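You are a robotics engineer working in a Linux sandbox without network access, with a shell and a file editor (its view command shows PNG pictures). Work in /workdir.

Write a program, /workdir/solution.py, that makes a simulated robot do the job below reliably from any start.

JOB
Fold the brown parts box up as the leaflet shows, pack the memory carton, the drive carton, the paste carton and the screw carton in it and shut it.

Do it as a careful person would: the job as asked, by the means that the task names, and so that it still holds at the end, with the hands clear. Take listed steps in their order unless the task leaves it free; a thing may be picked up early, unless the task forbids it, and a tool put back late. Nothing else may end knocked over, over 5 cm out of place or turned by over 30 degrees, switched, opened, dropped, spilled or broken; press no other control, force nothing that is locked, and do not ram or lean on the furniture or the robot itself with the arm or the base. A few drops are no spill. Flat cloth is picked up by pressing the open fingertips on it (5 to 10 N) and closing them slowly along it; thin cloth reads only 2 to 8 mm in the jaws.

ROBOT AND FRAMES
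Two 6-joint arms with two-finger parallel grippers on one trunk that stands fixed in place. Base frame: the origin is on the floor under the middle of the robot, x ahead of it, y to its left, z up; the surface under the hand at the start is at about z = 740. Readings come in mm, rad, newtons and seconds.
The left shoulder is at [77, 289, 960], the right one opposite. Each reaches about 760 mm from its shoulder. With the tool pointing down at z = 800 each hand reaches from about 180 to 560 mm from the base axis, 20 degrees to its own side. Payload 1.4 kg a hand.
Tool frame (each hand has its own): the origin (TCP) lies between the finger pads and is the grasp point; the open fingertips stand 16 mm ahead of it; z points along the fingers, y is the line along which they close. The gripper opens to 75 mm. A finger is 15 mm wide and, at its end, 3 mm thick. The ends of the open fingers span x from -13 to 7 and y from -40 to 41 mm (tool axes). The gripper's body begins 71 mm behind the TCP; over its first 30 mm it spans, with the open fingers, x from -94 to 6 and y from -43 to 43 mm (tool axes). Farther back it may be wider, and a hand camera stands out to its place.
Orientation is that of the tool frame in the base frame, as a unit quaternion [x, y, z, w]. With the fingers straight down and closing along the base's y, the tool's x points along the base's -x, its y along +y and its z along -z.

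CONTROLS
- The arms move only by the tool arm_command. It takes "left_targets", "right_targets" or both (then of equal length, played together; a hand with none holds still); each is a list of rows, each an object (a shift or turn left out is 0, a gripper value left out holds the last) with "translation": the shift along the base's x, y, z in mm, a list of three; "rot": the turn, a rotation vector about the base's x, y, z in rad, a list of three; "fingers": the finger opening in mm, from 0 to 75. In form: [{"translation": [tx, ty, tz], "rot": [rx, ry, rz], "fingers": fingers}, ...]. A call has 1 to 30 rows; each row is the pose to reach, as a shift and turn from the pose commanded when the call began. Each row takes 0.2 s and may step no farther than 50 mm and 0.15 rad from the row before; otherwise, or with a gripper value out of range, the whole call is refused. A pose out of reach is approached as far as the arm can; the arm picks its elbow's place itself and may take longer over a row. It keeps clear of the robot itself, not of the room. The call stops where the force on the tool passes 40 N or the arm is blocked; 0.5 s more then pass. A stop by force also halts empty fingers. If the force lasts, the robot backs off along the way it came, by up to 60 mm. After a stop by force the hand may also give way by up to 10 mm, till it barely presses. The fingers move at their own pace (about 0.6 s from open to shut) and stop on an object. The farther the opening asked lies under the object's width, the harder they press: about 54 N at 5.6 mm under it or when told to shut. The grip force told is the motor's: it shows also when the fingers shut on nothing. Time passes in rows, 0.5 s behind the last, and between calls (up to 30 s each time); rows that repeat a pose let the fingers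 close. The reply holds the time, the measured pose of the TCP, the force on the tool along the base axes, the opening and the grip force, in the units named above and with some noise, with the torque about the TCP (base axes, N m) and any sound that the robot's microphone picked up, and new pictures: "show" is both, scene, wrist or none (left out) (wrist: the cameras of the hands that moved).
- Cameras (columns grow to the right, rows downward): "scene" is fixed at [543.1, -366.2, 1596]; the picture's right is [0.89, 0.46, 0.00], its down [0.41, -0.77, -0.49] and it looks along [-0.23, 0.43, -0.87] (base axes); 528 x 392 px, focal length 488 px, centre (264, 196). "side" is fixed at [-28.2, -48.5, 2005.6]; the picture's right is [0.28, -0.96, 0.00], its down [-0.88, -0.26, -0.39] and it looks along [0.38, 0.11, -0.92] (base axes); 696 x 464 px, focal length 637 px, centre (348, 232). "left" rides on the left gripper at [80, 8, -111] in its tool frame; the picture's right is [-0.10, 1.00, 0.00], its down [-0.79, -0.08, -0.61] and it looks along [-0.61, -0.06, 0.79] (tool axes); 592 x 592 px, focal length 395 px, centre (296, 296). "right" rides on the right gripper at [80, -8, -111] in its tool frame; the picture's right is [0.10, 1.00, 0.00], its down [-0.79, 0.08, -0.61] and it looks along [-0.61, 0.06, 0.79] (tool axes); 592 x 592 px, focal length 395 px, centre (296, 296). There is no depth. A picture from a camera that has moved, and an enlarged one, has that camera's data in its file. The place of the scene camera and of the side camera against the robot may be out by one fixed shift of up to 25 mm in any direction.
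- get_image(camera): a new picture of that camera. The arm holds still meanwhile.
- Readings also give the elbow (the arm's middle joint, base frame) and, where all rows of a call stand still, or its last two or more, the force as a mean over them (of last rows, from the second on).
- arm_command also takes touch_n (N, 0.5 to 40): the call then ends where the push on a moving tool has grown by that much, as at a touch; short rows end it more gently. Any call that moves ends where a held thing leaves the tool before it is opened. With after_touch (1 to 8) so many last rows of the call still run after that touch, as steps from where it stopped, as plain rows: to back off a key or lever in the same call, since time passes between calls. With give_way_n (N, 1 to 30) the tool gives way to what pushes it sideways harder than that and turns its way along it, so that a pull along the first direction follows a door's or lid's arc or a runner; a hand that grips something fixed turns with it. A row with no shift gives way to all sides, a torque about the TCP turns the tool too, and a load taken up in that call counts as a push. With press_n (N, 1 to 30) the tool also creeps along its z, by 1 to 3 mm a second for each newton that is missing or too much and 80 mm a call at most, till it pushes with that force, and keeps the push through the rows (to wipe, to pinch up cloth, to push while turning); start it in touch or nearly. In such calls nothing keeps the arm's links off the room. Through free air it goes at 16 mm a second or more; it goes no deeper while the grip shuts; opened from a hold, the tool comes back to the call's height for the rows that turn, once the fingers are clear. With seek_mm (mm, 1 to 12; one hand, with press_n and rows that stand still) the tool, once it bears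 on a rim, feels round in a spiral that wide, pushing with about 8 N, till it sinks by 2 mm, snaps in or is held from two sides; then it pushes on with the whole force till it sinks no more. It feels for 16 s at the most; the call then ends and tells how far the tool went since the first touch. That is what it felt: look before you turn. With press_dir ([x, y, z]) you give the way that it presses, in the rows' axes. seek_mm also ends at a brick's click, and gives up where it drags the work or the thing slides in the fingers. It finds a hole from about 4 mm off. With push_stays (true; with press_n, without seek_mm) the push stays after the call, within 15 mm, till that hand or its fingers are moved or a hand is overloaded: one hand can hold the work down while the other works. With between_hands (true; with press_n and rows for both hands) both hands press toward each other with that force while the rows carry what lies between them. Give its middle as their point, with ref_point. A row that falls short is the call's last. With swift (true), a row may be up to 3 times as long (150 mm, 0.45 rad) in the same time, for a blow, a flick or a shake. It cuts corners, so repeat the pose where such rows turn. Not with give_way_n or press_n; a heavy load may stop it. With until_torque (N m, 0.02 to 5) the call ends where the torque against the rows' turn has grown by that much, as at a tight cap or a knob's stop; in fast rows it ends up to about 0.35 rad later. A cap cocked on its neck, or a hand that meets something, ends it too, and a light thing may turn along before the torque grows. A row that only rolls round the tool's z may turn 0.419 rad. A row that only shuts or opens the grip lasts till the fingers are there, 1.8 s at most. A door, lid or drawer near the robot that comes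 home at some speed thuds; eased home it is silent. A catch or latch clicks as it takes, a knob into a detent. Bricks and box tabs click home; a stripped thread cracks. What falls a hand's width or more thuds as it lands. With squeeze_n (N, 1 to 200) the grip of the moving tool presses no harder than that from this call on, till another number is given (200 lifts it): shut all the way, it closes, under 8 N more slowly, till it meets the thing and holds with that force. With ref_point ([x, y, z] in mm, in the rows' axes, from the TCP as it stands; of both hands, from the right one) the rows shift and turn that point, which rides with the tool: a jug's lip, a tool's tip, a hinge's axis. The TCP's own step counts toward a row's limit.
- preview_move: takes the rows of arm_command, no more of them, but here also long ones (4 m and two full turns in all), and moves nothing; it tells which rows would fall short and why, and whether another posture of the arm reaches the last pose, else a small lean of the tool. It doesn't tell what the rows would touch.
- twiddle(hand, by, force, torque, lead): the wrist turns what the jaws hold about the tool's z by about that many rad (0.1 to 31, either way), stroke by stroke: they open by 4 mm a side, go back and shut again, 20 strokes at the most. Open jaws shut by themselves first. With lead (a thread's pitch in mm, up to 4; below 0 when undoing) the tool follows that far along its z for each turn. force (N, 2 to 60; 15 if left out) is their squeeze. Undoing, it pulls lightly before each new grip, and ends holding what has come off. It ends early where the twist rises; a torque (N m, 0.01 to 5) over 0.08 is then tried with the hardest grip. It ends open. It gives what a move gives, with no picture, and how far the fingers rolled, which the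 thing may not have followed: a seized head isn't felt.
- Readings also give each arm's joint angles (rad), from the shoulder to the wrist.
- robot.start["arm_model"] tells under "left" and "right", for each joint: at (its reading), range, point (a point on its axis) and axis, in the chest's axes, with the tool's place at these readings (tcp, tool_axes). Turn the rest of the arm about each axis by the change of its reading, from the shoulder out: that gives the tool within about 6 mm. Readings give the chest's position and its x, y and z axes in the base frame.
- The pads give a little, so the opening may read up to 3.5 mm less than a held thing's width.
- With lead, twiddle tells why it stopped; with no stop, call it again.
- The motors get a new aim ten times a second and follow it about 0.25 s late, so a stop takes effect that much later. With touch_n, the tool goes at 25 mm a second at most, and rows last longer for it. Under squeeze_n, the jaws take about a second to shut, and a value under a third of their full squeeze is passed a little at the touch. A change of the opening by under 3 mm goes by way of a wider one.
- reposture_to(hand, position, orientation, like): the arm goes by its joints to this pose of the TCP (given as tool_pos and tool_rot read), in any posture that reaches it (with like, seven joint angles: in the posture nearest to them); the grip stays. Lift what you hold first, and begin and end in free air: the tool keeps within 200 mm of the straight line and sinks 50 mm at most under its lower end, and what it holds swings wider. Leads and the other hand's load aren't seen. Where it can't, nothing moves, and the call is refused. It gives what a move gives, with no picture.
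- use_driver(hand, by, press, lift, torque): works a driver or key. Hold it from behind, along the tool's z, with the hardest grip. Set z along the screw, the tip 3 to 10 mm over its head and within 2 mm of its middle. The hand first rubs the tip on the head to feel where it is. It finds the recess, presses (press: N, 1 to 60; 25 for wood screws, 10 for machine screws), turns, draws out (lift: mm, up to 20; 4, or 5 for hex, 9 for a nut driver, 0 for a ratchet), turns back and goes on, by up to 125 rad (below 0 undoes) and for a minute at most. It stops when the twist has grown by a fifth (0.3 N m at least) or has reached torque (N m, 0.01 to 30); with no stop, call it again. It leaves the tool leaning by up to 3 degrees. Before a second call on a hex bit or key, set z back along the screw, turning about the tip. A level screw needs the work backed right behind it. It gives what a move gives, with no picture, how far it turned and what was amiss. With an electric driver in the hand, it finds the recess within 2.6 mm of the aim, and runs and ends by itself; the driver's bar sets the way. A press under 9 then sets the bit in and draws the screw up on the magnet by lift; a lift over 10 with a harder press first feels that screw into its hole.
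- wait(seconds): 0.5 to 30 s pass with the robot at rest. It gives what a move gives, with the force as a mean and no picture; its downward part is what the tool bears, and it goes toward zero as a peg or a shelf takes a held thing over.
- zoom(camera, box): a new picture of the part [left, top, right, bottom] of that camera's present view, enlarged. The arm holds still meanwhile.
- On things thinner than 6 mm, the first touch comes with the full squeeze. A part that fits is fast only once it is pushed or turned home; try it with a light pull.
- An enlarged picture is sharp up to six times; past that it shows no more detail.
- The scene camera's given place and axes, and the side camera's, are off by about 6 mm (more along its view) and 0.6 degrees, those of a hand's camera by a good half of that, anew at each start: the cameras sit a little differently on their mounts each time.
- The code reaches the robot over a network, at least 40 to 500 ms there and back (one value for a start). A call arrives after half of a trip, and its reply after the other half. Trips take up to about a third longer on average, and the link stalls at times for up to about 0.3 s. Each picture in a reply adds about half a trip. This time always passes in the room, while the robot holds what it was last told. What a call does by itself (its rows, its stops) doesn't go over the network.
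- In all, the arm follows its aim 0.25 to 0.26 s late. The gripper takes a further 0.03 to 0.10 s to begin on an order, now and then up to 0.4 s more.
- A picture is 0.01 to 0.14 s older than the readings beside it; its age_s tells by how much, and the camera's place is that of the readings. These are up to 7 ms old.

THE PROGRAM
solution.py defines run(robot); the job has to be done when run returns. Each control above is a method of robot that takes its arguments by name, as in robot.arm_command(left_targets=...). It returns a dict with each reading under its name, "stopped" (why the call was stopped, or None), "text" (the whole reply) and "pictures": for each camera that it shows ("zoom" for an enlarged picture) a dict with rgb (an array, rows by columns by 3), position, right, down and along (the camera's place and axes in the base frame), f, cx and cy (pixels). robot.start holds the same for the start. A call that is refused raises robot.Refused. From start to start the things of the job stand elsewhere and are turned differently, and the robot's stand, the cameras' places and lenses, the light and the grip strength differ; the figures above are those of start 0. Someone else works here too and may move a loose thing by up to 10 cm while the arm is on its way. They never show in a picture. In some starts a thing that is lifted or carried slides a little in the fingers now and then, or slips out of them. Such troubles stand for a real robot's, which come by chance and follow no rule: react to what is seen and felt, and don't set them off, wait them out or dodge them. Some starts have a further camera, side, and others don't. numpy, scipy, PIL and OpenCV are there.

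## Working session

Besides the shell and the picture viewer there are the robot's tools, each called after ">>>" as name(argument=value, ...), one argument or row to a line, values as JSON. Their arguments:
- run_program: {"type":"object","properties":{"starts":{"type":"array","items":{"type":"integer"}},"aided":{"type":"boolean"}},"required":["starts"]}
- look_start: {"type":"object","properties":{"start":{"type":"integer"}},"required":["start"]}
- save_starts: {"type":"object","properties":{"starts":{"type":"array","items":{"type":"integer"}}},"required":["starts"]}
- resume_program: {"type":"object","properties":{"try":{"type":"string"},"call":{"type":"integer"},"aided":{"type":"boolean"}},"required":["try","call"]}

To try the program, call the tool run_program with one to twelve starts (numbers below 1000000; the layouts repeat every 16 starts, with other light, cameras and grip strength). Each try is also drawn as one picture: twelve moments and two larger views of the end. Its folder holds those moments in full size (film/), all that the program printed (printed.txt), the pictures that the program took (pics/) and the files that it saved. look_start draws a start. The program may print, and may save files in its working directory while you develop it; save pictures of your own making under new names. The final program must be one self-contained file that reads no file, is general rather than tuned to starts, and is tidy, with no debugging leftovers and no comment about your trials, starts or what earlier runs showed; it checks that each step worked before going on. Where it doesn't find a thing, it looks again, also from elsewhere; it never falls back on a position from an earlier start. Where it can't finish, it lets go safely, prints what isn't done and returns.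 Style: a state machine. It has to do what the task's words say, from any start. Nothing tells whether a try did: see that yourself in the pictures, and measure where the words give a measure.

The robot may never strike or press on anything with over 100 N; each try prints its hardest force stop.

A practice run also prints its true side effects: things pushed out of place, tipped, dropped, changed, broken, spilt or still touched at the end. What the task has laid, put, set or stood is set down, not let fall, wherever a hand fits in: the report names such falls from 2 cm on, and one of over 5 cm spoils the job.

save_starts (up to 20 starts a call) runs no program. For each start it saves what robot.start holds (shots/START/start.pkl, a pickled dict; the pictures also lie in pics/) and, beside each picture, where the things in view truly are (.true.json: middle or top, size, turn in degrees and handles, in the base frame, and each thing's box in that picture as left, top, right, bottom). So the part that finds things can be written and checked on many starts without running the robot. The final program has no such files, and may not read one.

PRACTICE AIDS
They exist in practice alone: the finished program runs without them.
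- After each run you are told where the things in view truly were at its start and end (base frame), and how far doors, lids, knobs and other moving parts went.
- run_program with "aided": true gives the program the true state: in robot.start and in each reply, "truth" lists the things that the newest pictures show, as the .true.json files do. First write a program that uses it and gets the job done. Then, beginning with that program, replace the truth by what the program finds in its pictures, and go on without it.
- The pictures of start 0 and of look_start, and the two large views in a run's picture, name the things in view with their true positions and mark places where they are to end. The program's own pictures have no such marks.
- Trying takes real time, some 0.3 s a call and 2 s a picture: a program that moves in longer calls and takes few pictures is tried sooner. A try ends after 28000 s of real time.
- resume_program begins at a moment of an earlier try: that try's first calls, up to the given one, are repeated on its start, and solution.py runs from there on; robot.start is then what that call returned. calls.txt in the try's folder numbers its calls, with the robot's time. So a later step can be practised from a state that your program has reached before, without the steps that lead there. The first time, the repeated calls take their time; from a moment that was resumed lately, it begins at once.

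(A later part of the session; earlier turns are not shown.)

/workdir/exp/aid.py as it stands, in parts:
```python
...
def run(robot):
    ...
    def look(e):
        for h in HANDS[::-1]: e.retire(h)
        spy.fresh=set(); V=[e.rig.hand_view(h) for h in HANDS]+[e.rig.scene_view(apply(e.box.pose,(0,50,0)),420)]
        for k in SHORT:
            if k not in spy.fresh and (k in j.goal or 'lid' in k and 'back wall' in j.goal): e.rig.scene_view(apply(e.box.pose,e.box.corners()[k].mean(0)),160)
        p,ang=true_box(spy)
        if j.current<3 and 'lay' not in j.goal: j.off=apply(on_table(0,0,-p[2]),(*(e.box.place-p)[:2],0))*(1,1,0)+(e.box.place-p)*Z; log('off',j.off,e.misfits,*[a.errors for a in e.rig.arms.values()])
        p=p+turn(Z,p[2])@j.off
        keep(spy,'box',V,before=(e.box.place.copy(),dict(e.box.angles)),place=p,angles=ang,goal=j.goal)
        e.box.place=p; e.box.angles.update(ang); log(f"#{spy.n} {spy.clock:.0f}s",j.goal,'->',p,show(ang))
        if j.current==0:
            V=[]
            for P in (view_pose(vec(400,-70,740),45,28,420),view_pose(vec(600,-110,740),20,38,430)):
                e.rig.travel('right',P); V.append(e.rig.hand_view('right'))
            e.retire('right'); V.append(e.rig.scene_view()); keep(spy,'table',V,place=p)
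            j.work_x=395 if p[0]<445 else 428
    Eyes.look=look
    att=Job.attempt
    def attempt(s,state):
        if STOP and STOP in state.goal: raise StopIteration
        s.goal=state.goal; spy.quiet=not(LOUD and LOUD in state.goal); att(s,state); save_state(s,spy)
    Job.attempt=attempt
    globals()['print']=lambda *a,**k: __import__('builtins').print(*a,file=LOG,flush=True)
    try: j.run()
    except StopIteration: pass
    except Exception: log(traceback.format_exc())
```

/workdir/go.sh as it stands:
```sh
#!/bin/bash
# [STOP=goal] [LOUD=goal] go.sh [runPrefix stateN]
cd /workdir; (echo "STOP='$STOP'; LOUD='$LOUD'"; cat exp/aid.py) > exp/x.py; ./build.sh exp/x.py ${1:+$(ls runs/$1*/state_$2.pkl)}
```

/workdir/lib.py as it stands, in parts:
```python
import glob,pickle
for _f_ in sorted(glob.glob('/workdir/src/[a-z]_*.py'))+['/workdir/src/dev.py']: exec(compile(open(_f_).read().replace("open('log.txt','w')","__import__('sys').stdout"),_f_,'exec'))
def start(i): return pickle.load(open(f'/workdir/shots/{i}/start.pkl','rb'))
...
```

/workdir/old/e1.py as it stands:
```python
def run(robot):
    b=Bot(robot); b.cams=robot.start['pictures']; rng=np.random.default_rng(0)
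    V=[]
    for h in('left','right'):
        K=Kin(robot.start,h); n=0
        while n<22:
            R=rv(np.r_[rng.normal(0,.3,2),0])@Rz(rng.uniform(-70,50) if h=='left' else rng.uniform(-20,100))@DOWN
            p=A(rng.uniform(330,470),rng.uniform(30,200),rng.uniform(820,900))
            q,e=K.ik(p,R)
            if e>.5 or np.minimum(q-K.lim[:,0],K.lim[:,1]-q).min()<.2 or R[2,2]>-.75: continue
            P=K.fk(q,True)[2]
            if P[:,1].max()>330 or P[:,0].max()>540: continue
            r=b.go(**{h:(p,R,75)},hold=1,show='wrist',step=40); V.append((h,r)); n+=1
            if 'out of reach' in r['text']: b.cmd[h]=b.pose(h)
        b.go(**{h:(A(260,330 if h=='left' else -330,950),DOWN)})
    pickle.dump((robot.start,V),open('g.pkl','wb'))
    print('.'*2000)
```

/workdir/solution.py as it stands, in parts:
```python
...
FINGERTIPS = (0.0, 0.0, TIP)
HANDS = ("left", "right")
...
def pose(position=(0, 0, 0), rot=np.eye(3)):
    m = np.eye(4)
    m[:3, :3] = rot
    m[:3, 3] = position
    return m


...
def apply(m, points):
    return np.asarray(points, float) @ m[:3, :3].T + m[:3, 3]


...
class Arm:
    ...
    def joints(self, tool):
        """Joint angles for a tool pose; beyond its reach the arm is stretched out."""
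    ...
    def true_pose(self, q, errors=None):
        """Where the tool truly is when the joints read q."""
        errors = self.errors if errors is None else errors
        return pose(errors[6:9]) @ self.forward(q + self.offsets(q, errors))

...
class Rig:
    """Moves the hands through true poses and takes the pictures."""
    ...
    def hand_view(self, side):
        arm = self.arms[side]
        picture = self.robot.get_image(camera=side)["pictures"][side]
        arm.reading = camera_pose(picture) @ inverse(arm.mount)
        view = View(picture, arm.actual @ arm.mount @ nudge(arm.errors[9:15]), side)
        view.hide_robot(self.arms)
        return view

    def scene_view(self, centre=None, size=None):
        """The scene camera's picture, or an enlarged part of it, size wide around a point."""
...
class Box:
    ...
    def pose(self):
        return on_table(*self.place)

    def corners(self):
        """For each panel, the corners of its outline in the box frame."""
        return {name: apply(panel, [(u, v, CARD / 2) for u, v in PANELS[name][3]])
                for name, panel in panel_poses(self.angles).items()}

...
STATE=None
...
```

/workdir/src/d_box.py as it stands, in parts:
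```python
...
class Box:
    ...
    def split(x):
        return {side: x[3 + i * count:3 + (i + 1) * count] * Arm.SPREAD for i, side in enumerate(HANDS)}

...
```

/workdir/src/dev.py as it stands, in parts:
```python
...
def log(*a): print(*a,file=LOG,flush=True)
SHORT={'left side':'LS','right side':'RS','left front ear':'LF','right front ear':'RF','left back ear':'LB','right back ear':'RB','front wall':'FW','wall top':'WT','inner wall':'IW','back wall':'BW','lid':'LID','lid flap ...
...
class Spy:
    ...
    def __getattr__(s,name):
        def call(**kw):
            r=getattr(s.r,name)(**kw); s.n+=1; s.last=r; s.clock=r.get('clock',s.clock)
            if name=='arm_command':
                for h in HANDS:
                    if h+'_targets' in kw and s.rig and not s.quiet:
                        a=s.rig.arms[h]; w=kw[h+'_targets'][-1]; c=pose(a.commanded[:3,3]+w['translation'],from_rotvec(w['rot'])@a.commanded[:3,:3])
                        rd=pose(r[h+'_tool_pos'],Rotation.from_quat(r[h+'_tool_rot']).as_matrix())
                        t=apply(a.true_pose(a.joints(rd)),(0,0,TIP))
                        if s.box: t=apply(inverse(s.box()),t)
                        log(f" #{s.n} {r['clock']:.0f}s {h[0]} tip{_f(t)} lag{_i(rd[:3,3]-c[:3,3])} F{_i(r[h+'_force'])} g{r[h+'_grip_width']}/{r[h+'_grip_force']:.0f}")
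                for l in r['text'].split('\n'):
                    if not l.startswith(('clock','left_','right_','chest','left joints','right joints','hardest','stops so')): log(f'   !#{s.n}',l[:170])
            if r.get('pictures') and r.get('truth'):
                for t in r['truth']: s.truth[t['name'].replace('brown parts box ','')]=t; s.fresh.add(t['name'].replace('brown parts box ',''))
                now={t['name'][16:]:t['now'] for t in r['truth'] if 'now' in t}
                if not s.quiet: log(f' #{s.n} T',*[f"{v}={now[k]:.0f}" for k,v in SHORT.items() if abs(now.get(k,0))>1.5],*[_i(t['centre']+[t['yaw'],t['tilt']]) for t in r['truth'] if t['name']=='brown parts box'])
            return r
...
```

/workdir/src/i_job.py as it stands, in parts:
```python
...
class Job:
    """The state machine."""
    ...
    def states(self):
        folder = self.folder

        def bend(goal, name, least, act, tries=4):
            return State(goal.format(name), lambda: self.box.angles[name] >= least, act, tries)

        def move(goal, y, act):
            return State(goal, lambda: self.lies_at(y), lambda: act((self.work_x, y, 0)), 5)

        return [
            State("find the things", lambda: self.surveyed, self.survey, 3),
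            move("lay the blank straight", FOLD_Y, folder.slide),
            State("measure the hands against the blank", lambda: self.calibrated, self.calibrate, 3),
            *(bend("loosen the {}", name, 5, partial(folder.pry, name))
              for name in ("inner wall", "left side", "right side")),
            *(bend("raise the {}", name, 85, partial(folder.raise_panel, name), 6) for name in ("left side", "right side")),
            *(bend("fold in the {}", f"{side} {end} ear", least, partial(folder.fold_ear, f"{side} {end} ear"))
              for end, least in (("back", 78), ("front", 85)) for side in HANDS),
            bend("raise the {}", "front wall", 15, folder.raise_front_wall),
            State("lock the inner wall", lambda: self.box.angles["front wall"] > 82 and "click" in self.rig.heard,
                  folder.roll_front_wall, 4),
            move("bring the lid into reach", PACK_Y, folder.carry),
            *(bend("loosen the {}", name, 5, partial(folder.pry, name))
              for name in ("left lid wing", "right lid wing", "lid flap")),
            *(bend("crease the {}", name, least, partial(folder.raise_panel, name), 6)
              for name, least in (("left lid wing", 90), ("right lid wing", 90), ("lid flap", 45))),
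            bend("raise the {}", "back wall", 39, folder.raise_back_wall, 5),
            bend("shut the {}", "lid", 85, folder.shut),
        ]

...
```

```bash
cd /workdir; grep -n -A22 "def pry" old/exp065/e1.py | cut -c1-260; grep -B3 -A6 -h "g4[0-9]" runs/052*/log.txt | head -50 | cut -c1-150
```

```text
40:    def pry(j,h,c,out,width,cam,along=0,drop=2.5,top=26,squeeze=14,press=25):
41-        o=level(out); a=j.rig.arms[h]; w=width+8; rig=j.rig; ax=np.cross(o,Z)
42-        R=across(out,cam,along,np.degrees(drop/w)); s=np.sign((R@Y)@o); sx=5*np.sign(-(R@X)[2].round(2))
43-        inner=(sx,-s*(w/2+1.5),TIP); p=vec(*c,2.5)-6*o
44-        def tips(): return [_f(apply(inverse(j.B)@a.actual,(sx,k*s*a.width/2,TIP))) for k in(-1,1)]
45-        rig.travel(h,j.at(p+8*Z,R,inner),w)
46-        rig.move({h:[j.push(h,p,R,-f*Z,inner) for f in(2,press)]},step=6); log('down',*tips(),a.force)
47-        rig.move({h:[width-8]},squeeze_n=squeeze); log('shut',*tips(),a.width)
48-        if a.width>width-3:
49-            inner=(sx,-s*(a.width/2+3),TIP); T=a.actual; P=apply(T,inner); ax=j.B[:3,:3]@ax
50-            rig.move({h:[a.pushing(about(P,turn(ax,t))@T,-press*Z,inner) for t in np.linspace(0,top,9)[1:]]},step=30); log('up',*tips(),a.width,a.force)
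51-            a.note(rig.robot.wait(seconds=3)); log('held',a.width); j.pic(h)
52-        rig.move({h:[w+4]},squeeze_n=200); j.lift(h); j.pic(h)
53-    def fold(j,h,c,out,width,R,top,force=10,wait=5,w=55,N=5):
54-        o=level(out); s=np.sign((R@Y)@o); c=vec(*c,1.5); a=j.rig.arms[h]; rig=j.rig
55-        spot=(5*np.sign(-(R@X)[2].round(2)),s*w/2,TIP); p=c+o*width-1.5*Z
56-        def arc(t,f=None,more=0):
57-            r=width-11*np.clip((t-45)/45,0,1)+more; rad=o*cosd(t)+Z*sind(t); tan=-o*sind(t)+Z*cosd(t)
58-            return j.push(h,c+r*rad-1.5*tan,R,tan*f if f is not None else tan*110/width-rad*np.interp(t,(20,45,80),(N,2.5,0)),spot)
59-        rig.travel(h,j.at(p+6*o+8*Z,R,spot),w,height=65)
60-        rig.move({h:[j.at(p+6*o,R,spot),j.push(h,p+6*o-4*Z,R,-4*Z,spot)]},step=6)
61-        dz=np.clip(apply(inverse(j.B)@a.actual,spot)[2],-6,4)*Z
62-        rig.move({h:[j.push(h,p+dz,R,-5*Z-N*o,spot)]},step=8)
```

```bash
cd /workdir
python3 - <<'E'
import re
s=open('exp/aid.py').read()
s=s.replace("""spy.fresh=set(); V=[e.rig.hand_view(h) for h in HANDS]+[e.rig.scene_view(apply(e.box.pose,(0,50,0)),420)]
        for k in SHORT:
            if k not in spy.fresh and (k in j.goal or 'lid' in k and 'back wall' in j.goal): e.rig.scene_view(apply(e.box.pose,e.box.corners()[k].mean(0)),160)
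""","""spy.fresh=set(); spy.quiet=True; e.rig.scene_view(apply(e.box.pose,(70,100 if j.current>13 else 30,0)),230)
        V=[e.rig.hand_view(h) for h in HANDS]+[e.rig.scene_view(apply(e.box.pose,(0,50,0)),420)]
""")
s=s.replace("    att=Job.attempt\n","""    mv,wt=Rig.move,Rig.wait
    def peek(h):
        if not spy.quiet: cam='side' if 'side' in j.cams else 'scene'; spy.peek(cam,j.cams[cam],.7*apply(j.rig.arms[h].actual,FINGERTIPS)+.3*j.box.pose[:3,3],200)
    def move(r,ways,step=35.,**k):
        mv(r,ways,step,**k); spy.h=list(ways)[-1]
        if step<20 and __import__('sys')._getframe(1).f_code.co_name not in('holding','lift','slide'): peek(spy.h)
    Rig.move=move
    if not STATE: j.cams={k:{a:b for a,b in v.items() if a!='rgb'} for k,v in robot.start['pictures'].items()}
    att=Job.attempt
""")
s=s.replace("spy.quiet=not(LOUD and LOUD in state.goal)","spy.quiet=not(LOUD and LOUD in state.goal and s.current not in(0,2))")
open('exp/aid.py','w').write(s)
s=open('src/dev.py').read()
s=s.replace("""g{r[h+'_grip_width']}/{r[h+'_grip_force']:.0f}")""","""g{r[h+'_grip_width']}/{r[h+'_grip_force']:.0f} dz{a.true_pose(a.joints(rd))[2,1]*r[h+'_grip_width']:.1f}")""")
open('src/dev.py','w').write(s)
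s=open('src/i_job.py').read()
s=s.replace("partial(folder.pry, name))","partial(folder.pry, name), 9)")
open('src/i_job.py','w').write(s)
E
LOUD=the ./go.sh; grep -n "def move" solution.py
```

```text
286:    def move(self, ways, step=35.0, swing=7.5, rest=0, **options):
1119:        def move(goal, y, act):
1296:    def move(r,ways,step=35.,**k):
```

>>> run_program(
  starts=[0,2,3,4,14,19],
  aided=true,
)

```text
start 0: the program ran to its end; ended at 380 s after 210 calls; force stops 0; side effects: none; picture: runs/069_start0/film.png
truly, at the start (base frame, mm): brown parts box middle [424.0, 154.0, 741.0], turned 2.0 degrees; memory carton middle [430.0, -137.0, 749.0], turned -165.0 degrees; brown parts box inside top [424.0, 155.0, 743.0], turned 2.0 degrees; drive carton middle [450.0, -212.0, 749.0], turned 9.0 degrees; paste carton middle [544.0, -87.0, 750.0], turned -18.0 degrees; screw carton middle [625.0, -134.0, 750.0], turned -144.0 degrees; brown parts box left side middle [313.0, 150.0, 741.0], turned to 0.0 degrees (shut 90.0, open 0.0); brown parts box left front ear middle [316.0, 53.0, 742.0], turned to 0.0 degrees (shut 90.0, open 0.0); brown parts box front wall middle [427.0, 57.0, 742.0], turned to 0.0 degrees (shut 90.0, open 0.0); yellow tray middle [355.0, -330.0, 752.0], turned -90.0 degrees; brown parts box wall top middle [427.0, 29.0, 742.0], turned to 0.0 degrees (shut 90.0, open 0.0); brown parts box left back ear middle [310.0, 246.0, 741.0], turned to 0.0 degrees (shut 90.0, open 0.0); brown parts box inner wall middle [428.0, 2.0, 742.0], turned to 0.0 degrees (shut 90.0, open 0.0); brown parts box back wall middle [421.0, 250.0, 742.0], turned to 0.0 degrees (shut 90.0, open 0.0); cracked fan middle [465.0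, -335.0, 747.0], turned -82.0 degrees; thumb screw middle [417.0, -440.0, 789.0], turned -90.0 degrees
truly, at the end (base frame, mm): brown parts box middle [374.0, 152.0, 741.0], turned -2.0 degrees; memory carton middle [430.0, -137.0, 749.0], turned -165.0 degrees; brown parts box inside top [374.0, 154.0, 743.0], turned -2.0 degrees; drive carton middle [450.0, -212.0, 749.0], turned 9.0 degrees; paste carton middle [544.0, -87.0, 750.0], turned -18.0 degrees; screw carton middle [625.0, -134.0, 750.0], turned -144.0 degrees; brown parts box left back ear middle [266.0, 251.0, 742.0], turned to 0.2 degrees (shut 90.0, open 0.0); brown parts box back wall middle [377.0, 249.0, 742.0], turned to 0.1 degrees (shut 90.0, open 0.0); brown parts box left lid wing middle [279.0, 345.0, 742.0], turned to 0.0 degrees (shut 90.0, open 0.0); brown parts box lid middle [380.0, 340.0, 742.0], turned to -0.1 degrees (shut 90.0, open 0.0); brown parts box left side middle [263.0, 155.0, 742.0], turned to 0.1 degrees (shut 90.0, open 0.0); brown parts box inner wall middle [370.0, 1.0, 745.0], turned to 8.6 degrees (shut 90.0, open 0.0); brown parts box wall top middle [371.0, 28.0, 742.0], turned to -0.4 degrees (shut 90.0, open 0.0); brown parts box right back ear middle [488.0, 245.0, 742.0], turned to 0.1 degrees (shut 90.0, open 0.0); brown parts box lid flap middle [382.0, 426.0, 742.0], turned to -0.0 degrees (shut 90.0, open 0.0); brown parts box front wall middle [372.0, 56.0, 742.0], turned to 0.4 degrees (shut 90.0, open 0.0)
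truly, parts that move: brown parts box left side turns from 90 (shut) to 0 (open) degrees: 0 at the start, 0 to 1.3 on the way, 0.1 at the end; brown parts box left front ear turns from 90 (shut) to 0 (open) degrees: 0 at the start, 0 to 0 on the way, 0 at the end; brown parts box front wall turns from 90 (shut) to 0 (open) degrees: 0 at the start, -0.4 to 0.4 on the way, 0.4 at the end; brown parts box wall top turns from 90 (shut) to 0 (open) degrees: 0 at the start, -0.5 to 4.9 on the way, -0.4 at the end; brown parts box left back ear turns from 90 (shut) to 0 (open) degrees: 0 at the start, 0 to 0.2 on the way, 0.2 at the end; brown parts box inner wall turns from 90 (shut) to 0 (open) degrees: 0 at the start, 0 to 24.7 on the way, 8.6 at the end; brown parts box back wall turns from 90 (shut) to 0 (open) degrees: 0 at the start, 0 to 0.2 on the way, 0.1 at the end; brown parts box right side turns from 90 (shut) to 0 (open) degrees: 0 at the start, 0 to 0.1 on the way, 0 at the end

start 2: the program ran to its end; ended at 99 s after 86 calls; force stops 0; side effects: none; picture: runs/069_start2/film.png
truly, at the start (base frame, mm): brown parts box middle [378.0, 143.0, 741.0], turned 19.0 degrees; memory carton middle [578.0, -169.0, 749.0], turned 20.0 degrees; brown parts box inside top [377.0, 144.0, 743.0], turned 19.0 degrees; drive carton middle [388.0, -111.0, 749.0], turned 96.0 degrees; paste carton middle [465.0, -85.0, 750.0], turned -100.0 degrees; screw carton middle [533.0, -63.0, 750.0], turned 158.0 degrees; brown parts box left side middle [273.0, 106.0, 741.0], turned to -0.0 degrees (shut 90.0, open 0.0); brown parts box left front ear middle [305.0, 14.0, 741.0], turned to -0.0 degrees (shut 90.0, open 0.0); yellow tray middle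 [355.0, -280.0, 752.0], turned -90.0 degrees; brown parts box front wall middle [409.0, 52.0, 741.0], turned to -0.0 degrees (shut 90.0, open 0.0); brown parts box wall top middle [419.0, 26.0, 741.0], turned to -0.0 degrees (shut 90.0, open 0.0); brown parts box inner wall middle [428.0, 0.0, 741.0], turned to -0.0 degrees (shut 90.0, open 0.0); brown parts box left back ear middle [241.0, 197.0, 741.0], turned to 0.0 degrees (shut 90.0, open 0.0); cracked fan middle [465.0, -285.0, 747.0], turned -82.0 degrees; brown parts box back wall middle [346.0, 234.0, 741.0], turned to -0.0 degrees (shut 90.0, open 0.0); thumb screw middle [417.0, -390.0, 789.0], turned -90.0 degrees
truly, at the end (base frame, mm): brown parts box middle [385.0, 148.0, 741.0], turned 19.0 degrees; memory carton middle [578.0, -169.0, 749.0], turned 20.0 degrees; brown parts box inside top [384.0, 150.0, 743.0], turned 19.0 degrees; drive carton middle [388.0, -111.0, 749.0], turned 96.0 degrees; paste carton middle [465.0, -85.0, 750.0], turned -100.0 degrees; screw carton middle [533.0, -63.0, 750.0], turned 158.0 degrees; brown parts box back wall middle [353.0, 239.0, 742.0], turned to 0.0 degrees (shut 90.0, open 0.0); brown parts box left back ear middle [249.0, 202.0, 742.0], turned to 0.1 degrees (shut 90.0, open 0.0); brown parts box lid middle [324.0, 325.0, 742.0], turned to -0.0 degrees (shut 90.0, open 0.0); brown parts box left lid wing middle [228.0, 295.0, 742.0], turned to 0.0 degrees (shut 90.0, open 0.0); brown parts box left side middle [280.0, 112.0, 742.0], turned to 0.1 degrees (shut 90.0, open 0.0); brown parts box left front ear middle [312.0, 20.0, 742.0], turned to 0.0 degrees (shut 90.0, open 0.0); brown parts box right back ear middle [459.0, 275.0, 742.0], turned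 to 0.0 degrees (shut 90.0, open 0.0); yellow tray middle [355.0, -280.0, 752.0], turned -90.0 degrees; brown parts box right lid wing middle [418.0, 361.0, 742.0], turned to 0.0 degrees (shut 90.0, open 0.0); brown parts box lid flap middle [296.0, 407.0, 741.0], turned to -0.0 degrees (shut 90.0, open 0.0)
truly, parts that move: brown parts box left side turns from 90 (shut) to 0 (open) degrees: -0 at the start, -0 to 0.1 on the way, 0.1 at the end; brown parts box left front ear turns from 90 (shut) to 0 (open) degrees: -0 at the start, -0 to -0 on the way, 0 at the end; brown parts box front wall turns from 90 (shut) to 0 (open) degrees: -0 at the start, -0 to -0 on the way, 0 at the end; brown parts box wall top turns from 90 (shut) to 0 (open) degrees: -0 at the start, -0 to -0 on the way, -0 at the end; brown parts box inner wall turns from 90 (shut) to 0 (open) degrees: -0 at the start, -0 to -0 on the way, -0 at the end; brown parts box left back ear turns from 90 (shut) to 0 (open) degrees: 0 at the start, 0 to 0.1 on the way, 0.1 at the end; brown parts box back wall turns from 90 (shut) to 0 (open) degrees: -0 at the start, -0 to -0 on the way, 0 at the end; brown parts box right side turns from 90 (shut) to 0 (open) degrees: -0 at the start, -0 to -0 on the way, 0 at the end

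start 3: the program ran to its end; ended at 273 s after 204 calls; force stops 0; side effects: none; picture: runs/069_start3/film.png
truly, at the start (base frame, mm): brown parts box middle [459.0, 149.0, 741.0], turned -1.0 degrees; memory carton middle [562.0, -151.0, 749.0], turned 95.0 degrees; brown parts box inside top [459.0, 151.0, 743.0], turned -1.0 degrees; drive carton middle [674.0, -203.0, 749.0], turned 27.0 degrees; paste carton middle [597.0, -272.0, 750.0], turned 3.0 degrees; screw carton middle [416.0, -141.0, 750.0], turned 48.0 degrees; yellow tray middle [455.0, -330.0, 752.0], turned -90.0 degrees; brown parts box left side middle [347.0, 151.0, 741.0], turned to -0.0 degrees (shut 90.0, open 0.0); brown parts box left front ear middle [346.0, 53.0, 741.0], turned to -0.0 degrees (shut 90.0, open 0.0); thumb screw middle [433.0, -440.0, 789.0], turned -90.0 degrees; brown parts box left back ear middle [349.0, 247.0, 741.0], turned to 0.0 degrees (shut 90.0, open 0.0); brown parts box front wall middle [457.0, 53.0, 741.0], turned to -0.0 degrees (shut 90.0, open 0.0); thumb screw middle [517.0, -440.0, 789.0], turned -90.0 degrees; brown parts box inner wall middle [457.0, -2.0, 741.0], turned to 0.0 degrees (shut 90.0, open 0.0); brown parts box wall top middle [457.0, 25.0, 741.0], turned to -0.0 degrees (shut 90.0, open 0.0); cracked fan middle [565.0, -335.0, 747.0], turned -82.0 degrees
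truly, at the end (base frame, mm): brown parts box middle [389.0, 142.0, 741.0], turned 4.0 degrees; memory carton middle [562.0, -151.0, 749.0], turned 95.0 degrees; brown parts box inside top [389.0, 144.0, 743.0], turned 4.0 degrees; drive carton middle [674.0, -203.0, 749.0], turned 27.0 degrees; paste carton middle [597.0, -272.0, 750.0], turned 3.0 degrees; screw carton middle [416.0, -141.0, 750.0], turned 48.0 degrees; brown parts box left back ear middle [273.0, 231.0, 741.0], turned to 0.0 degrees (shut 90.0, open 0.0); brown parts box back wall middle [383.0, 238.0, 741.0], turned to -0.0 degrees (shut 90.0, open 0.0); brown parts box left lid wing middle [277.0, 326.0, 741.0], turned to -0.0 degrees (shut 90.0, open 0.0); brown parts box lid middle [378.0, 329.0, 741.0], turned to 0.0 degrees (shut 90.0, open 0.0); brown parts box left side middle [278.0, 135.0, 741.0], turned to -1.0 degrees (shut 90.0, open 0.0); brown parts box inner wall middle [399.0, -9.0, 745.0], turned to 7.9 degrees (shut 90.0, open 0.0); brown parts box lid flap middle [372.0, 415.0, 742.0], turned to 0.0 degrees (shut 90.0, open 0.0); brown parts box wall top middle [397.0, 18.0, 742.0], turned to 0.1 degrees (shut 90.0, open 0.0); brown parts box left front ear middle [284.0, 38.0, 741.0], turned to -0.0 degrees (shut 90.0, open 0.0); brown parts box right back ear middle [494.0, 244.0, 742.0], turned to 0.0 degrees (shut 90.0, open 0.0)
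truly, parts that move: brown parts box left side turns from 90 (shut) to 0 (open) degrees: -0 at the start, -1.1 to 0.2 on the way, -1 at the end; brown parts box left front ear turns from 90 (shut) to 0 (open) degrees: -0 at the start, -0 to -0 on the way, -0 at the end; brown parts box left back ear turns from 90 (shut) to 0 (open) degrees: 0 at the start, 0 to 0.1 on the way, 0 at the end; brown parts box front wall turns from 90 (shut) to 0 (open) degrees: -0 at the start, -0.3 to 0.3 on the way, 0 at the end; brown parts box inner wall turns from 90 (shut) to 0 (open) degrees: 0 at the start, 0 to 24.1 on the way, 7.9 at the end; brown parts box wall top turns from 90 (shut) to 0 (open) degrees: -0 at the start, -0.1 to 5.8 on the way, 0.1 at the end; brown parts box back wall turns from 90 (shut) to 0 (open) degrees: -0 at the start, -0 to 0.4 on the way, -0 at the end; brown parts box left lid wing turns from 90 (shut) to 0 (open) degrees: 0 at the start, 0 to 0 on the way, -0 at the end

start 4: the program ran to its end; ended at 741 s after 425 calls; force stops 0; side effects: none; picture: runs/069_start4/film.png
truly, at the start (base frame, mm): brown parts box middle [432.0, 163.0, 741.0], turned 3.0 degrees; memory carton middle [314.0, -54.0, 749.0], turned 180.0 degrees; brown parts box inside top [432.0, 165.0, 743.0], turned 3.0 degrees; drive carton middle [576.0, -72.0, 749.0], turned 109.0 degrees; paste carton middle [497.0, -112.0, 750.0], turned -138.0 degrees; screw carton middle [299.0, -158.0, 750.0], turned -164.0 degrees; yellow tray middle [355.0, -280.0, 752.0], turned -90.0 degrees; brown parts box left front ear middle [326.0, 60.0, 741.0], turned to -0.0 degrees (shut 90.0, open 0.0); brown parts box left side middle [321.0,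 158.0, 741.0], turned to 0.0 degrees (shut 90.0, open 0.0); brown parts box inner wall middle [439.0, 12.0, 741.0], turned to -0.0 degrees (shut 90.0, open 0.0); cracked fan middle [465.0, -285.0, 747.0], turned -82.0 degrees; brown parts box wall top middle [438.0, 39.0, 741.0], turned to -0.0 degrees (shut 90.0, open 0.0); thumb screw middle [333.0, -390.0, 789.0], turned -90.0 degrees; brown parts box left back ear middle [317.0, 253.0, 741.0], turned to 0.0 degrees (shut 90.0, open 0.0); brown parts box front wall middle [437.0, 67.0, 741.0], turned to -0.0 degrees (shut 90.0, open 0.0); thumb screw middle [417.0, -390.0, 789.0], turned -90.0 degrees
truly, at the end (base frame, mm): brown parts box middle [405.0, 145.0, 741.0], turned 1.0 degrees; memory carton middle [314.0, -54.0, 749.0], turned 179.0 degrees; brown parts box inside top [405.0, 147.0, 743.0], turned 1.0 degrees; drive carton middle [576.0, -72.0, 749.0], turned 109.0 degrees; paste carton middle [497.0, -112.0, 750.0], turned -138.0 degrees; screw carton middle [299.0, -158.0, 750.0], turned -164.0 degrees; brown parts box left back ear middle [343.0, 213.0, 768.0], turned to 89.8 degrees (shut 90.0, open 0.0); brown parts box left side middle [317.0, 144.0, 766.0], turned to 85.0 degrees (shut 90.0, open 0.0); brown parts box left lid wing middle [303.0, 335.0, 742.0], turned to 0.0 degrees (shut 90.0, open 0.0); brown parts box back wall middle [404.0, 242.0, 742.0], turned to 0.2 degrees (shut 90.0, open 0.0); brown parts box right back ear middle [473.0, 214.0, 773.0], turned to 91.4 degrees (shut 90.0, open 0.0); brown parts box left front ear middle [346.0, 83.0, 768.0], turned to 102.3 degrees (shut 90.0, open 0.0); brown parts box lid middle [403.0, 333.0, 742.0], turned to -0.2 degrees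 (shut 90.0, open 0.0); yellow tray middle [355.0, -280.0, 752.0], turned -90.0 degrees; brown parts box wall top middle [406.0, 28.0, 753.0], turned to 128.9 degrees (shut 90.0, open 0.0); brown parts box right side middle [500.0, 146.0, 765.0], turned to 71.6 degrees (shut 90.0, open 0.0)
truly, parts that move: brown parts box left front ear turns from 90 (shut) to 0 (open) degrees: -0 at the start, -34.5 to 155.8 on the way, 102.3 at the end; brown parts box left side turns from 90 (shut) to 0 (open) degrees: 0 at the start, 0 to 148.2 on the way, 85 at the end; brown parts box inner wall turns from 90 (shut) to 0 (open) degrees: -0 at the start, -0 to 63.1 on the way, 52.1 at the end; brown parts box wall top turns from 90 (shut) to 0 (open) degrees: -0 at the start, -0.4 to 129.7 on the way, 128.9 at the end; brown parts box left back ear turns from 90 (shut) to 0 (open) degrees: 0 at the start, -28.6 to 155.1 on the way, 89.8 at the end; brown parts box front wall turns from 90 (shut) to 0 (open) degrees: -0 at the start, -0.4 to 90.6 on the way, 10.2 at the end; brown parts box left lid wing turns from 90 (shut) to 0 (open) degrees: 0 at the start, 0 to 0 on the way, 0 at the end; brown parts box back wall turns from 90 (shut) to 0 (open) degrees: -0 at the start, -0 to 1.3 on the way, 0.2 at the end

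start 14: the program ran to its end; ended at 97 s after 85 calls; force stops 0; side effects: none; picture: runs/069_start14/film.png
truly, at the start (base frame, mm): brown parts box middle [393.0, 107.0, 741.0], turned 16.0 degrees; memory carton middle [365.0, -139.0, 749.0], turned -69.0 degrees; brown parts box inside top [392.0, 108.0, 743.0], turned 16.0 degrees; drive carton middle [461.0, -161.0, 749.0], turned -144.0 degrees; paste carton middle [653.0, -88.0, 750.0], turned -156.0 degrees; screw carton middle [567.0, -104.0, 750.0], turned 167.0 degrees; yellow tray middle [355.0, -280.0, 752.0], turned -90.0 degrees; brown parts box left side middle [286.0, 75.0, 741.0], turned to 0.0 degrees (shut 90.0, open 0.0); brown parts box left back ear middle [259.0, 167.0, 741.0], turned to 0.0 degrees (shut 90.0, open 0.0); brown parts box back wall middle [365.0, 199.0, 741.0], turned to -0.0 degrees (shut 90.0, open 0.0); cracked fan middle [465.0, -285.0, 747.0], turned -82.0 degrees; thumb screw middle [333.0, -390.0, 789.0], turned -90.0 degrees; brown parts box inner wall middle [436.0, -39.0, 741.0], turned to -0.0 degrees (shut 90.0, open 0.0); brown parts box left front ear middle [314.0, -18.0, 741.0], turned to -0.0 degrees (shut 90.0, open 0.0); thumb screw middle [417.0, -390.0, 789.0], turned -90.0 degrees; brown parts box front wall middle [420.0, 14.0, 741.0], turned to -0.0 degrees (shut 90.0, open 0.0)
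truly, at the end (base frame, mm): brown parts box middle [398.0, 158.0, 741.0], turned 14.0 degrees; memory carton middle [365.0, -139.0, 749.0], turned -69.0 degrees; brown parts box inside top [397.0, 159.0, 743.0], turned 14.0 degrees; drive carton middle [461.0, -161.0, 749.0], turned -144.0 degrees; paste carton middle [653.0, -88.0, 750.0], turned -156.0 degrees; screw carton middle [567.0, -104.0, 750.0], turned 167.0 degrees; brown parts box back wall middle [374.0, 251.0, 742.0], turned to 0.0 degrees (shut 90.0, open 0.0); brown parts box left back ear middle [267.0, 223.0, 742.0], turned to 0.1 degrees (shut 90.0, open 0.0); brown parts box left lid wing middle [254.0, 318.0, 742.0], turned to 0.0 degrees (shut 90.0, open 0.0); brown parts box lid middle [352.0, 339.0, 742.0], turned to -0.0 degrees (shut 90.0, open 0.0); brown parts box left side middle [290.0, 130.0, 742.0], turned to 0.2 degrees (shut 90.0, open 0.0); brown parts box left front ear middle [314.0, 36.0, 742.0], turned to -0.0 degrees (shut 90.0, open 0.0); brown parts box lid flap middle [331.0, 423.0, 741.0], turned to -0.0 degrees (shut 90.0, open 0.0); brown parts box right back ear middle [482.0, 278.0, 742.0], turned to 0.1 degrees (shut 90.0, open 0.0); yellow tray middle [355.0, -280.0, 752.0], turned -90.0 degrees; brown parts box right lid wing middle [449.0, 367.0, 742.0], turned to 0.0 degrees (shut 90.0, open 0.0)
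truly, parts that move: brown parts box left side turns from 90 (shut) to 0 (open) degrees: 0 at the start, 0 to 0.2 on the way, 0.2 at the end; brown parts box left back ear turns from 90 (shut) to 0 (open) degrees: 0 at the start, 0 to 0.1 on the way, 0.1 at the end; brown parts box back wall turns from 90 (shut) to 0 (open) degrees: -0 at the start, -0 to -0 on the way, 0 at the end; brown parts box inner wall turns from 90 (shut) to 0 (open) degrees: -0 at the start, -0 to -0 on the way, -0 at the end; brown parts box left front ear turns from 90 (shut) to 0 (open) degrees: -0 at the start, -0 to -0 on the way, -0 at the end; brown parts box front wall turns from 90 (shut) to 0 (open) degrees: -0 at the start, -0 to 0.1 on the way, 0.1 at the end; brown parts box left lid wing turns from 90 (shut) to 0 (open) degrees: 0 at the start, 0 to 0 on the way, 0 at the end; brown parts box lid turns from 90 (shut) to 0 (open) degrees: -0 at the start, -0 to -0 on the way, -0 at the end

start 19: the program ran to its end; ended at 307 s after 211 calls; force stops 0; side effects: none; picture: runs/069_start19/film.png
truly, at the start (base frame, mm): brown parts box middle [459.0, 149.0, 741.0], turned -1.0 degrees; memory carton middle [562.0, -151.0, 749.0], turned 95.0 degrees; brown parts box inside top [459.0, 151.0, 743.0], turned -1.0 degrees; drive carton middle [674.0, -203.0, 749.0], turned 27.0 degrees; paste carton middle [597.0, -272.0, 750.0], turned 3.0 degrees; screw carton middle [416.0, -141.0, 750.0], turned 48.0 degrees; brown parts box left front ear middle [346.0, 53.0, 741.0], turned to -0.0 degrees (shut 90.0, open 0.0); brown parts box left side middle [347.0, 151.0, 741.0], turned to -0.0 degrees (shut 90.0, open 0.0); brown parts box front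 wall middle [457.0, 53.0, 741.0], turned to -0.0 degrees (shut 90.0, open 0.0); brown parts box wall top middle [457.0, 25.0, 741.0], turned to -0.0 degrees (shut 90.0, open 0.0); brown parts box inner wall middle [457.0, -2.0, 741.0], turned to 0.0 degrees (shut 90.0, open 0.0); brown parts box left back ear middle [349.0, 247.0, 741.0], turned to 0.0 degrees (shut 90.0, open 0.0); yellow tray middle [455.0, -330.0, 752.0], turned -90.0 degrees; brown parts box back wall middle [460.0, 246.0, 741.0], turned to -0.0 degrees (shut 90.0, open 0.0); brown parts box right front ear middle [568.0, 50.0, 741.0], turned to -0.0 degrees (shut 90.0, open 0.0); brown parts box right side middle [570.0, 148.0, 741.0], turned to -0.0 degrees (shut 90.0, open 0.0)
truly, at the end (base frame, mm): brown parts box middle [383.0, 139.0, 741.0], turned 4.0 degrees; memory carton middle [562.0, -151.0, 749.0], turned 95.0 degrees; brown parts box inside top [383.0, 141.0, 743.0], turned 4.0 degrees; drive carton middle [674.0, -203.0, 749.0], turned 27.0 degrees; paste carton middle [597.0, -272.0, 750.0], turned 3.0 degrees; screw carton middle [416.0, -141.0, 750.0], turned 48.0 degrees; brown parts box left back ear middle [265.0, 226.0, 743.0], turned to 0.1 degrees (shut 90.0, open 0.0); brown parts box back wall middle [376.0, 235.0, 741.0], turned to 0.0 degrees (shut 90.0, open 0.0); brown parts box left lid wing middle [268.0, 321.0, 742.0], turned to 0.0 degrees (shut 90.0, open 0.0); brown parts box lid middle [369.0, 326.0, 741.0], turned to -0.0 degrees (shut 90.0, open 0.0); brown parts box inner wall middle [395.0, -12.0, 745.0], turned to 9.5 degrees (shut 90.0, open 0.0); brown parts box left side middle [272.0, 130.0, 743.0], turned to 3.3 degrees (shut 90.0, open 0.0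); brown parts box left front ear middle [280.0, 33.0, 743.0], turned to -0.0 degrees (shut 90.0, open 0.0); brown parts box wall top middle [393.0, 15.0, 742.0], turned to -0.7 degrees (shut 90.0, open 0.0); brown parts box lid flap middle [362.0, 412.0, 741.0], turned to 0.0 degrees (shut 90.0, open 0.0); brown parts box right back ear middle [486.0, 243.0, 742.0], turned to 0.4 degrees (shut 90.0, open 0.0)
truly, parts that move: brown parts box left front ear turns from 90 (shut) to 0 (open) degrees: -0 at the start, -0 to -0 on the way, -0 at the end; brown parts box left side turns from 90 (shut) to 0 (open) degrees: -0 at the start, -0 to 3.3 on the way, 3.3 at the end; brown parts box front wall turns from 90 (shut) to 0 (open) degrees: -0 at the start, -0.4 to 0.8 on the way, 0.1 at the end; brown parts box wall top turns from 90 (shut) to 0 (open) degrees: -0 at the start, -0.9 to 3.4 on the way, -0.7 at the end; brown parts box inner wall turns from 90 (shut) to 0 (open) degrees: 0 at the start, 0 to 26.7 on the way, 9.5 at the end; brown parts box left back ear turns from 90 (shut) to 0 (open) degrees: 0 at the start, 0 to 0.1 on the way, 0.1 at the end; brown parts box back wall turns from 90 (shut) to 0 (open) degrees: -0 at the start, -0 to 0.3 on the way, 0 at the end; brown parts box right front ear turns from 90 (shut) to 0 (open) degrees: -0 at the start, -0 to -0 on the way, 0 at the end
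```

```bash
cd /workdir; cat > sum.sh <<'E'
#!/bin/bash
# compact summary of a batch: sum.sh 069
cd /workdir; python3 - $@ <<'P'
import sys,glob,re
for r in sorted(glob.glob(f'runs/{sys.argv[1]}*/log.txt')):
    print('==',r.split('/')[1],end=' '); old={}; 
    for l in open(r):
        m=re.match(r'#(\d+) (\d+)s (.*) -> \[(.*?)\] (.*)',l)
        if m:
            a=dict(x.split('=') for x in m[5].split() if '=' in x); p=[float(x) for x in m[4].split()]
            ch=[f'{k}{v}' for k,v in a.items() if abs(int(v)-int(old.get(k,0)))>2]+[f'{k}0' for k in old if k not in a and k!='p']
            if max(abs(x-y)*w for x,y,w in zip(p,old.get('p',(0,0,0)),(1,1,2)))>4: ch.append('@%.0f,%.0f,%.0f'%tuple(p))
            old=dict(a,p=p); print(f"{m[1]}{m[3][:2]}:{','.join(ch)}",end=' '); t=m[2]
        elif l.startswith(('While','Not done','Trace','The box','   !')) or 'Error' in l: print('\n  ['+l.strip()[:130]+']',end=' ')
    print(t,'s')
P
E
chmod +x sum.sh; ./sum.sh 069
```

```text
== 069_start0 24fi:@423,147,2 41la:@400,148,0 76me: 90lo:IW9 102lo: 116lo:@393,149,-0 130lo: 144lo: 158lo: 170lo: 184lo: 198lo: 210lo: 
  [Not done: loosen the left side, loosen the right side, raise the left side, raise the right side, fold in the left back ear, fold ] 378 s
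== 069_start14 24fi:@392,102,17 41la:@401,138,17 52la:@400,148,16 63la: 74la: 85la: 
  [Not done: lay the blank straight, measure the hands against the blank, loosen the inner wall, loosen the left side, loosen the rig] 96 s
== 069_start19 23fi:@458,151,-0 40la:@436,149,-1 51la: 85me: 99lo:IW10 113lo: 127lo:LS3,@424,149,0 139lo:@410,148,3 151lo:@402,147,4 163lo:@396,145,4 175lo:@391,143,4 187lo: 199lo: 211lo: 
  [Not done: loosen the left side, loosen the right side, raise the left side, raise the right side, fold in the left back ear, fold ] 306 s
== 069_start2 25fi:@382,148,19 42la:@388,152,19 53la: 64la: 75la: 86la: 
  [Not done: lay the blank straight, measure the hands against the blank, loosen the inner wall, loosen the left side, loosen the rig] 98 s
== 069_start3 23fi:@458,151,-0 40la:@434,149,-1 74me: 88lo:IW8 102lo: 116lo: 130lo: 144lo: 156lo:@394,146,-0 168lo: 180lo: 192lo: 204lo: 
  [Not done: loosen the left side, loosen the right side, raise the left side, raise the right side, fold in the left back ear, fold ] 272 s
== 069_start4 24fi:@435,170,2 41la:@404,152,0 52la: 63la: 98me: 112lo:IW9 126lo:LS8 140lo: 154lo:RS11 176ra:LS88,RS18,LF-17,LB-14 198ra:RS87,RF-13,RB-13 215fo:LS80,LB90 232fo:RS77,RB92 249fo:LF91 266fo:RF157 294ra:LS88,RS87,RF91,FW13 322ra:FW30 
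  [!#331 stopped in row 9 (right hand): the held thing left the tool; the commanded pose is now the measured one] 
  [While trying to lock the inner wall: a move of the right hand was cut short] 340lo:RS90,FW90,WT54,IW32 355lo:LS85,RS87,LF100,WT119,IW55,FW0 390lo:RS72,WT128 425lo: 
  [Not done: lock the inner wall, bring the lid into reach, loosen the left lid wing, loosen the right lid wing, loosen the lid flap,] 740 s
```

```bash
cd /workdir; seg(){ awk -v a=$2 -v b=$3 '{n=$1; gsub(/[#!]/,"",n); if(n+0>=a&&n+0<=b) print}' runs/$1/log.txt | cut -c1-130; }; cat > seg.sh <<'E'
#!/bin/bash
awk -v a=$2 -v b=$3 '{n=$1; gsub(/[#!]/,"",n); if(n+0>=a&&n+0<=b) print}' /workdir/runs/$1/log.txt | cut -c1-150
E
chmod +x seg.sh; for r in 0 3 19 4; do echo $r; grep -B2 -A1 -E "g[345][0-9.]+/1[0-9] " runs/069_start$r/log.txt | grep -v " T \|--" | grep -E "F\([-0-9]+,[-0-9]+,[123][0-9]\)|/1[0-9] " | head -12 | cut -c1-100; done; seg 069_start2 30 52 | grep " l \| T"
```

```text
0
 #79 130s l tip(-1.2,-153.0,-1.5) lag(-4,3,13) F(3,-2,21) g49.5/0 dz2.0
 #81 137s l tip(-0.9,-151.6,-1.7) lag(-4,5,13) F(-1,1,22) g47.1/12 dz2.0
 #82 140s l tip(-6.3,-144.6,8.5) lag(9,-26,22) F(2,-3,20) g45.0/10 dz-19.2
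 #84 145s l tip(-6.5,-147.6,9.9) lag(9,-29,23) F(1,-1,22) g53.1/0 dz-23.5
 #105 180s l tip(-120.3,31.3,-1.4) lag(21,1,6) F(0,0,16) g56.7/1 dz0.5
 #107 186s l tip(-119.0,30.7,-1.7) lag(23,1,6) F(2,-1,16) g47.7/11 dz0.6
 #108 189s l tip(-109.4,31.6,8.1) lag(-21,17,17) F(2,-2,24) g40.2/0 dz-17.9
 #119 208s l tip(-120.4,30.7,-1.7) lag(21,1,6) F(1,-0,16) g57.0/1 dz0.4
 #121 214s l tip(-119.0,30.5,-1.8) lag(22,0,6) F(3,-1,15) g47.7/10 dz0.7
 #122 217s l tip(-108.9,31.7,8.2) lag(-20,18,16) F(1,0,24) g40.8/0 dz-17.9
 #133 236s l tip(-120.1,31.0,-1.7) lag(21,1,5) F(3,-2,16) g57.0/1 dz0.4
 #135 242s l tip(-119.0,30.3,-1.7) lag(22,-0,6) F(3,-1,15) g48.0/11 dz0.7
3
 #77 100s l tip(1.9,-153.3,-1.2) lag(-12,9,17) F(-4,4,21) g49.6/0 dz2.1
 #79 106s l tip(1.9,-152.5,-1.3) lag(-12,10,17) F(-3,3,22) g47.8/13 dz2.1
 #80 108s l tip(0.8,-145.2,8.3) lag(-3,-21,24) F(-0,-2,24) g46.9/9 dz-19.8
 #91 124s l tip(-116.8,29.9,-1.1) lag(16,4,7) F(1,-2,19) g56.6/0 dz1.0
 #93 129s l tip(-114.5,30.0,-1.1) lag(18,4,7) F(1,-2,17) g49.9/10 dz1.3
 #94 132s l tip(-104.3,29.5,8.0) lag(-29,21,23) F(-3,0,23) g39.8/0 dz-17.1
 #105 147s l tip(-117.7,31.4,-1.2) lag(15,6,7) F(2,0,16) g56.8/0 dz1.1
 #107 152s l tip(-115.5,30.9,-1.2) lag(17,5,7) F(2,0,17) g49.0/12 dz1.3
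 #108 155s l tip(-105.8,29.6,8.4) lag(-30,20,24) F(-4,1,19) g40.3/0 dz-17.6
 #119 170s l tip(-115.8,30.9,-0.9) lag(17,5,7) F(2,-2,16) g56.8/0 dz1.3
 #121 176s l tip(-113.9,31.1,-1.1) lag(19,5,7) F(0,-0,17) g50.7/11 dz1.3
 #122 179s l tip(-103.2,29.9,8.1) lag(-28,21,23) F(-3,2,22) g39.5/0 dz-17.3
19
 #88 131s l tip(0.9,-152.9,-0.7) lag(-13,9,18) F(3,-2,22) g49.7/0 dz2.0
 #90 138s l tip(0.8,-151.9,-1.3) lag(-13,10,17) F(-4,2,23) g46.9/11 dz1.9
 #91 140s l tip(-0.8,-146.5,8.6) lag(-3,-23,25) F(1,-1,24) g43.8/10 dz-19.0
 #93 145s l tip(-0.8,-150.1,10.1) lag(-4,-26,26) F(-1,-2,24) g52.5/0 dz-23.5
 #116 185s l tip(-115.7,31.5,-1.8) lag(17,6,6) F(0,2,18) g57.0/1 dz1.2
 #118 191s l tip(-115.8,31.6,-1.5) lag(17,6,6) F(1,-1,16) g47.6/11 dz1.1
 #119 194s l tip(-111.6,29.8,3.5) lag(-36,21,20) F(-7,3,15) g40.6/0 dz-18.4
4
 #101 143s l tip(0.1,-154.2,-0.3) lag(-24,15,20) F(-6,4,22) g50.5/1 dz2.0
 #103 149s l tip(0.3,-153.1,-0.2) lag(-23,16,20) F(-2,2,23) g47.3/10 dz2.0
 #104 152s l tip(0.9,-146.5,10.8) lag(-11,-18,25) F(-2,-2,24) g46.1/11 dz-19.5
 #106 157s l tip(1.1,-149.1,12.1) lag(-11,-20,26) F(-1,-2,24) g53.0/0 dz-23.1
 #115 169s l tip(-114.4,29.0,-0.9) lag(5,11,7) F(-3,-1,18) g56.4/0 dz1.5
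 #117 175s l tip(-112.7,28.9,-0.7) lag(7,11,7) F(-1,-1,15) g52.2/10 dz1.9
 #118 178s l tip(-108.1,24.5,10.2) lag(-42,22,29) F(-7,5,20) g41.2/0 dz-18.5
 #129 197s l tip(113.5,39.8,-1.0) lag(-22,14,18) F(-6,1,22) g56.8/1 dz-2.0
 #131 203s l tip(111.4,40.9,-1.1) lag(-24,15,18) F(-1,0,21) g51.2/13 dz-2.0
 #132 206s l tip(105.3,44.4,10.4) lag(32,3,22) F(-1,1,21) g45.4/9 dz19.8
 #143 224s l tip(113.8,39.1,-1.2) lag(-21,14,18) F(-6,2,22) g57.2/2 dz-2.2
 #145 230s l tip(113.1,39.7,-1.0) lag(-22,14,19) F(-4,1,21) g50.3/12 dz-2.1
 #32 43s l tip(-3.0,21.1,73.5) lag(-3,0,-1) F(-3,1,1) g69.9/0 dz2.3
 #33 44s l tip(-1.4,19.1,12.7) lag(-1,-1,-0) F(-0,0,3) g69.9/0 dz2.2
 #34 45s l tip(-2.3,19.4,2.8) lag(-1,-1,4) F(-1,2,12) g69.9/0 dz2.2
 #35 47s l tip(9.6,16.3,2.0) lag(-5,-2,3) F(-4,-0,6) g69.9/0 dz0.3
 #36 48s l tip(15.1,16.7,1.7) lag(-6,-1,3) F(-7,0,9) g69.9/0 dz0.4
 #37 49s l tip(-4.6,18.9,15.9) lag(-0,-0,-1) F(1,-1,-2) g69.9/0 dz0.2
 #38 51s l tip(-84.1,102.7,238.4) lag(-1,-0,1) F(2,-1,0) g0.0/40 dz0.0
 #43 54s l tip(-2.6,20.2,75.9) lag(-2,-1,1) F(-3,1,-0) g69.9/0 dz2.4
 #44 55s l tip(-0.6,18.8,13.7) lag(-0,-1,1) F(-0,0,2) g69.9/0 dz2.3
 #45 56s l tip(-1.7,19.2,2.6) lag(-0,-1,4) F(-0,1,9) g69.9/0 dz2.1
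 #46 58s l tip(7.7,11.6,2.4) lag(-0,-3,3) F(0,-1,3) g69.9/0 dz0.6
 #47 59s l tip(9.7,13.7,2.3) lag(-0,-5,3) F(-3,-2,4) g69.9/0 dz0.4
 #48 60s l tip(-3.1,17.1,14.9) lag(-1,-0,-2) F(1,-1,-3) g69.9/0 dz0.1
 #49 63s l tip(-82.2,103.0,236.9) lag(1,-0,-0) F(3,-2,1) g0.0/36 dz0.0
```

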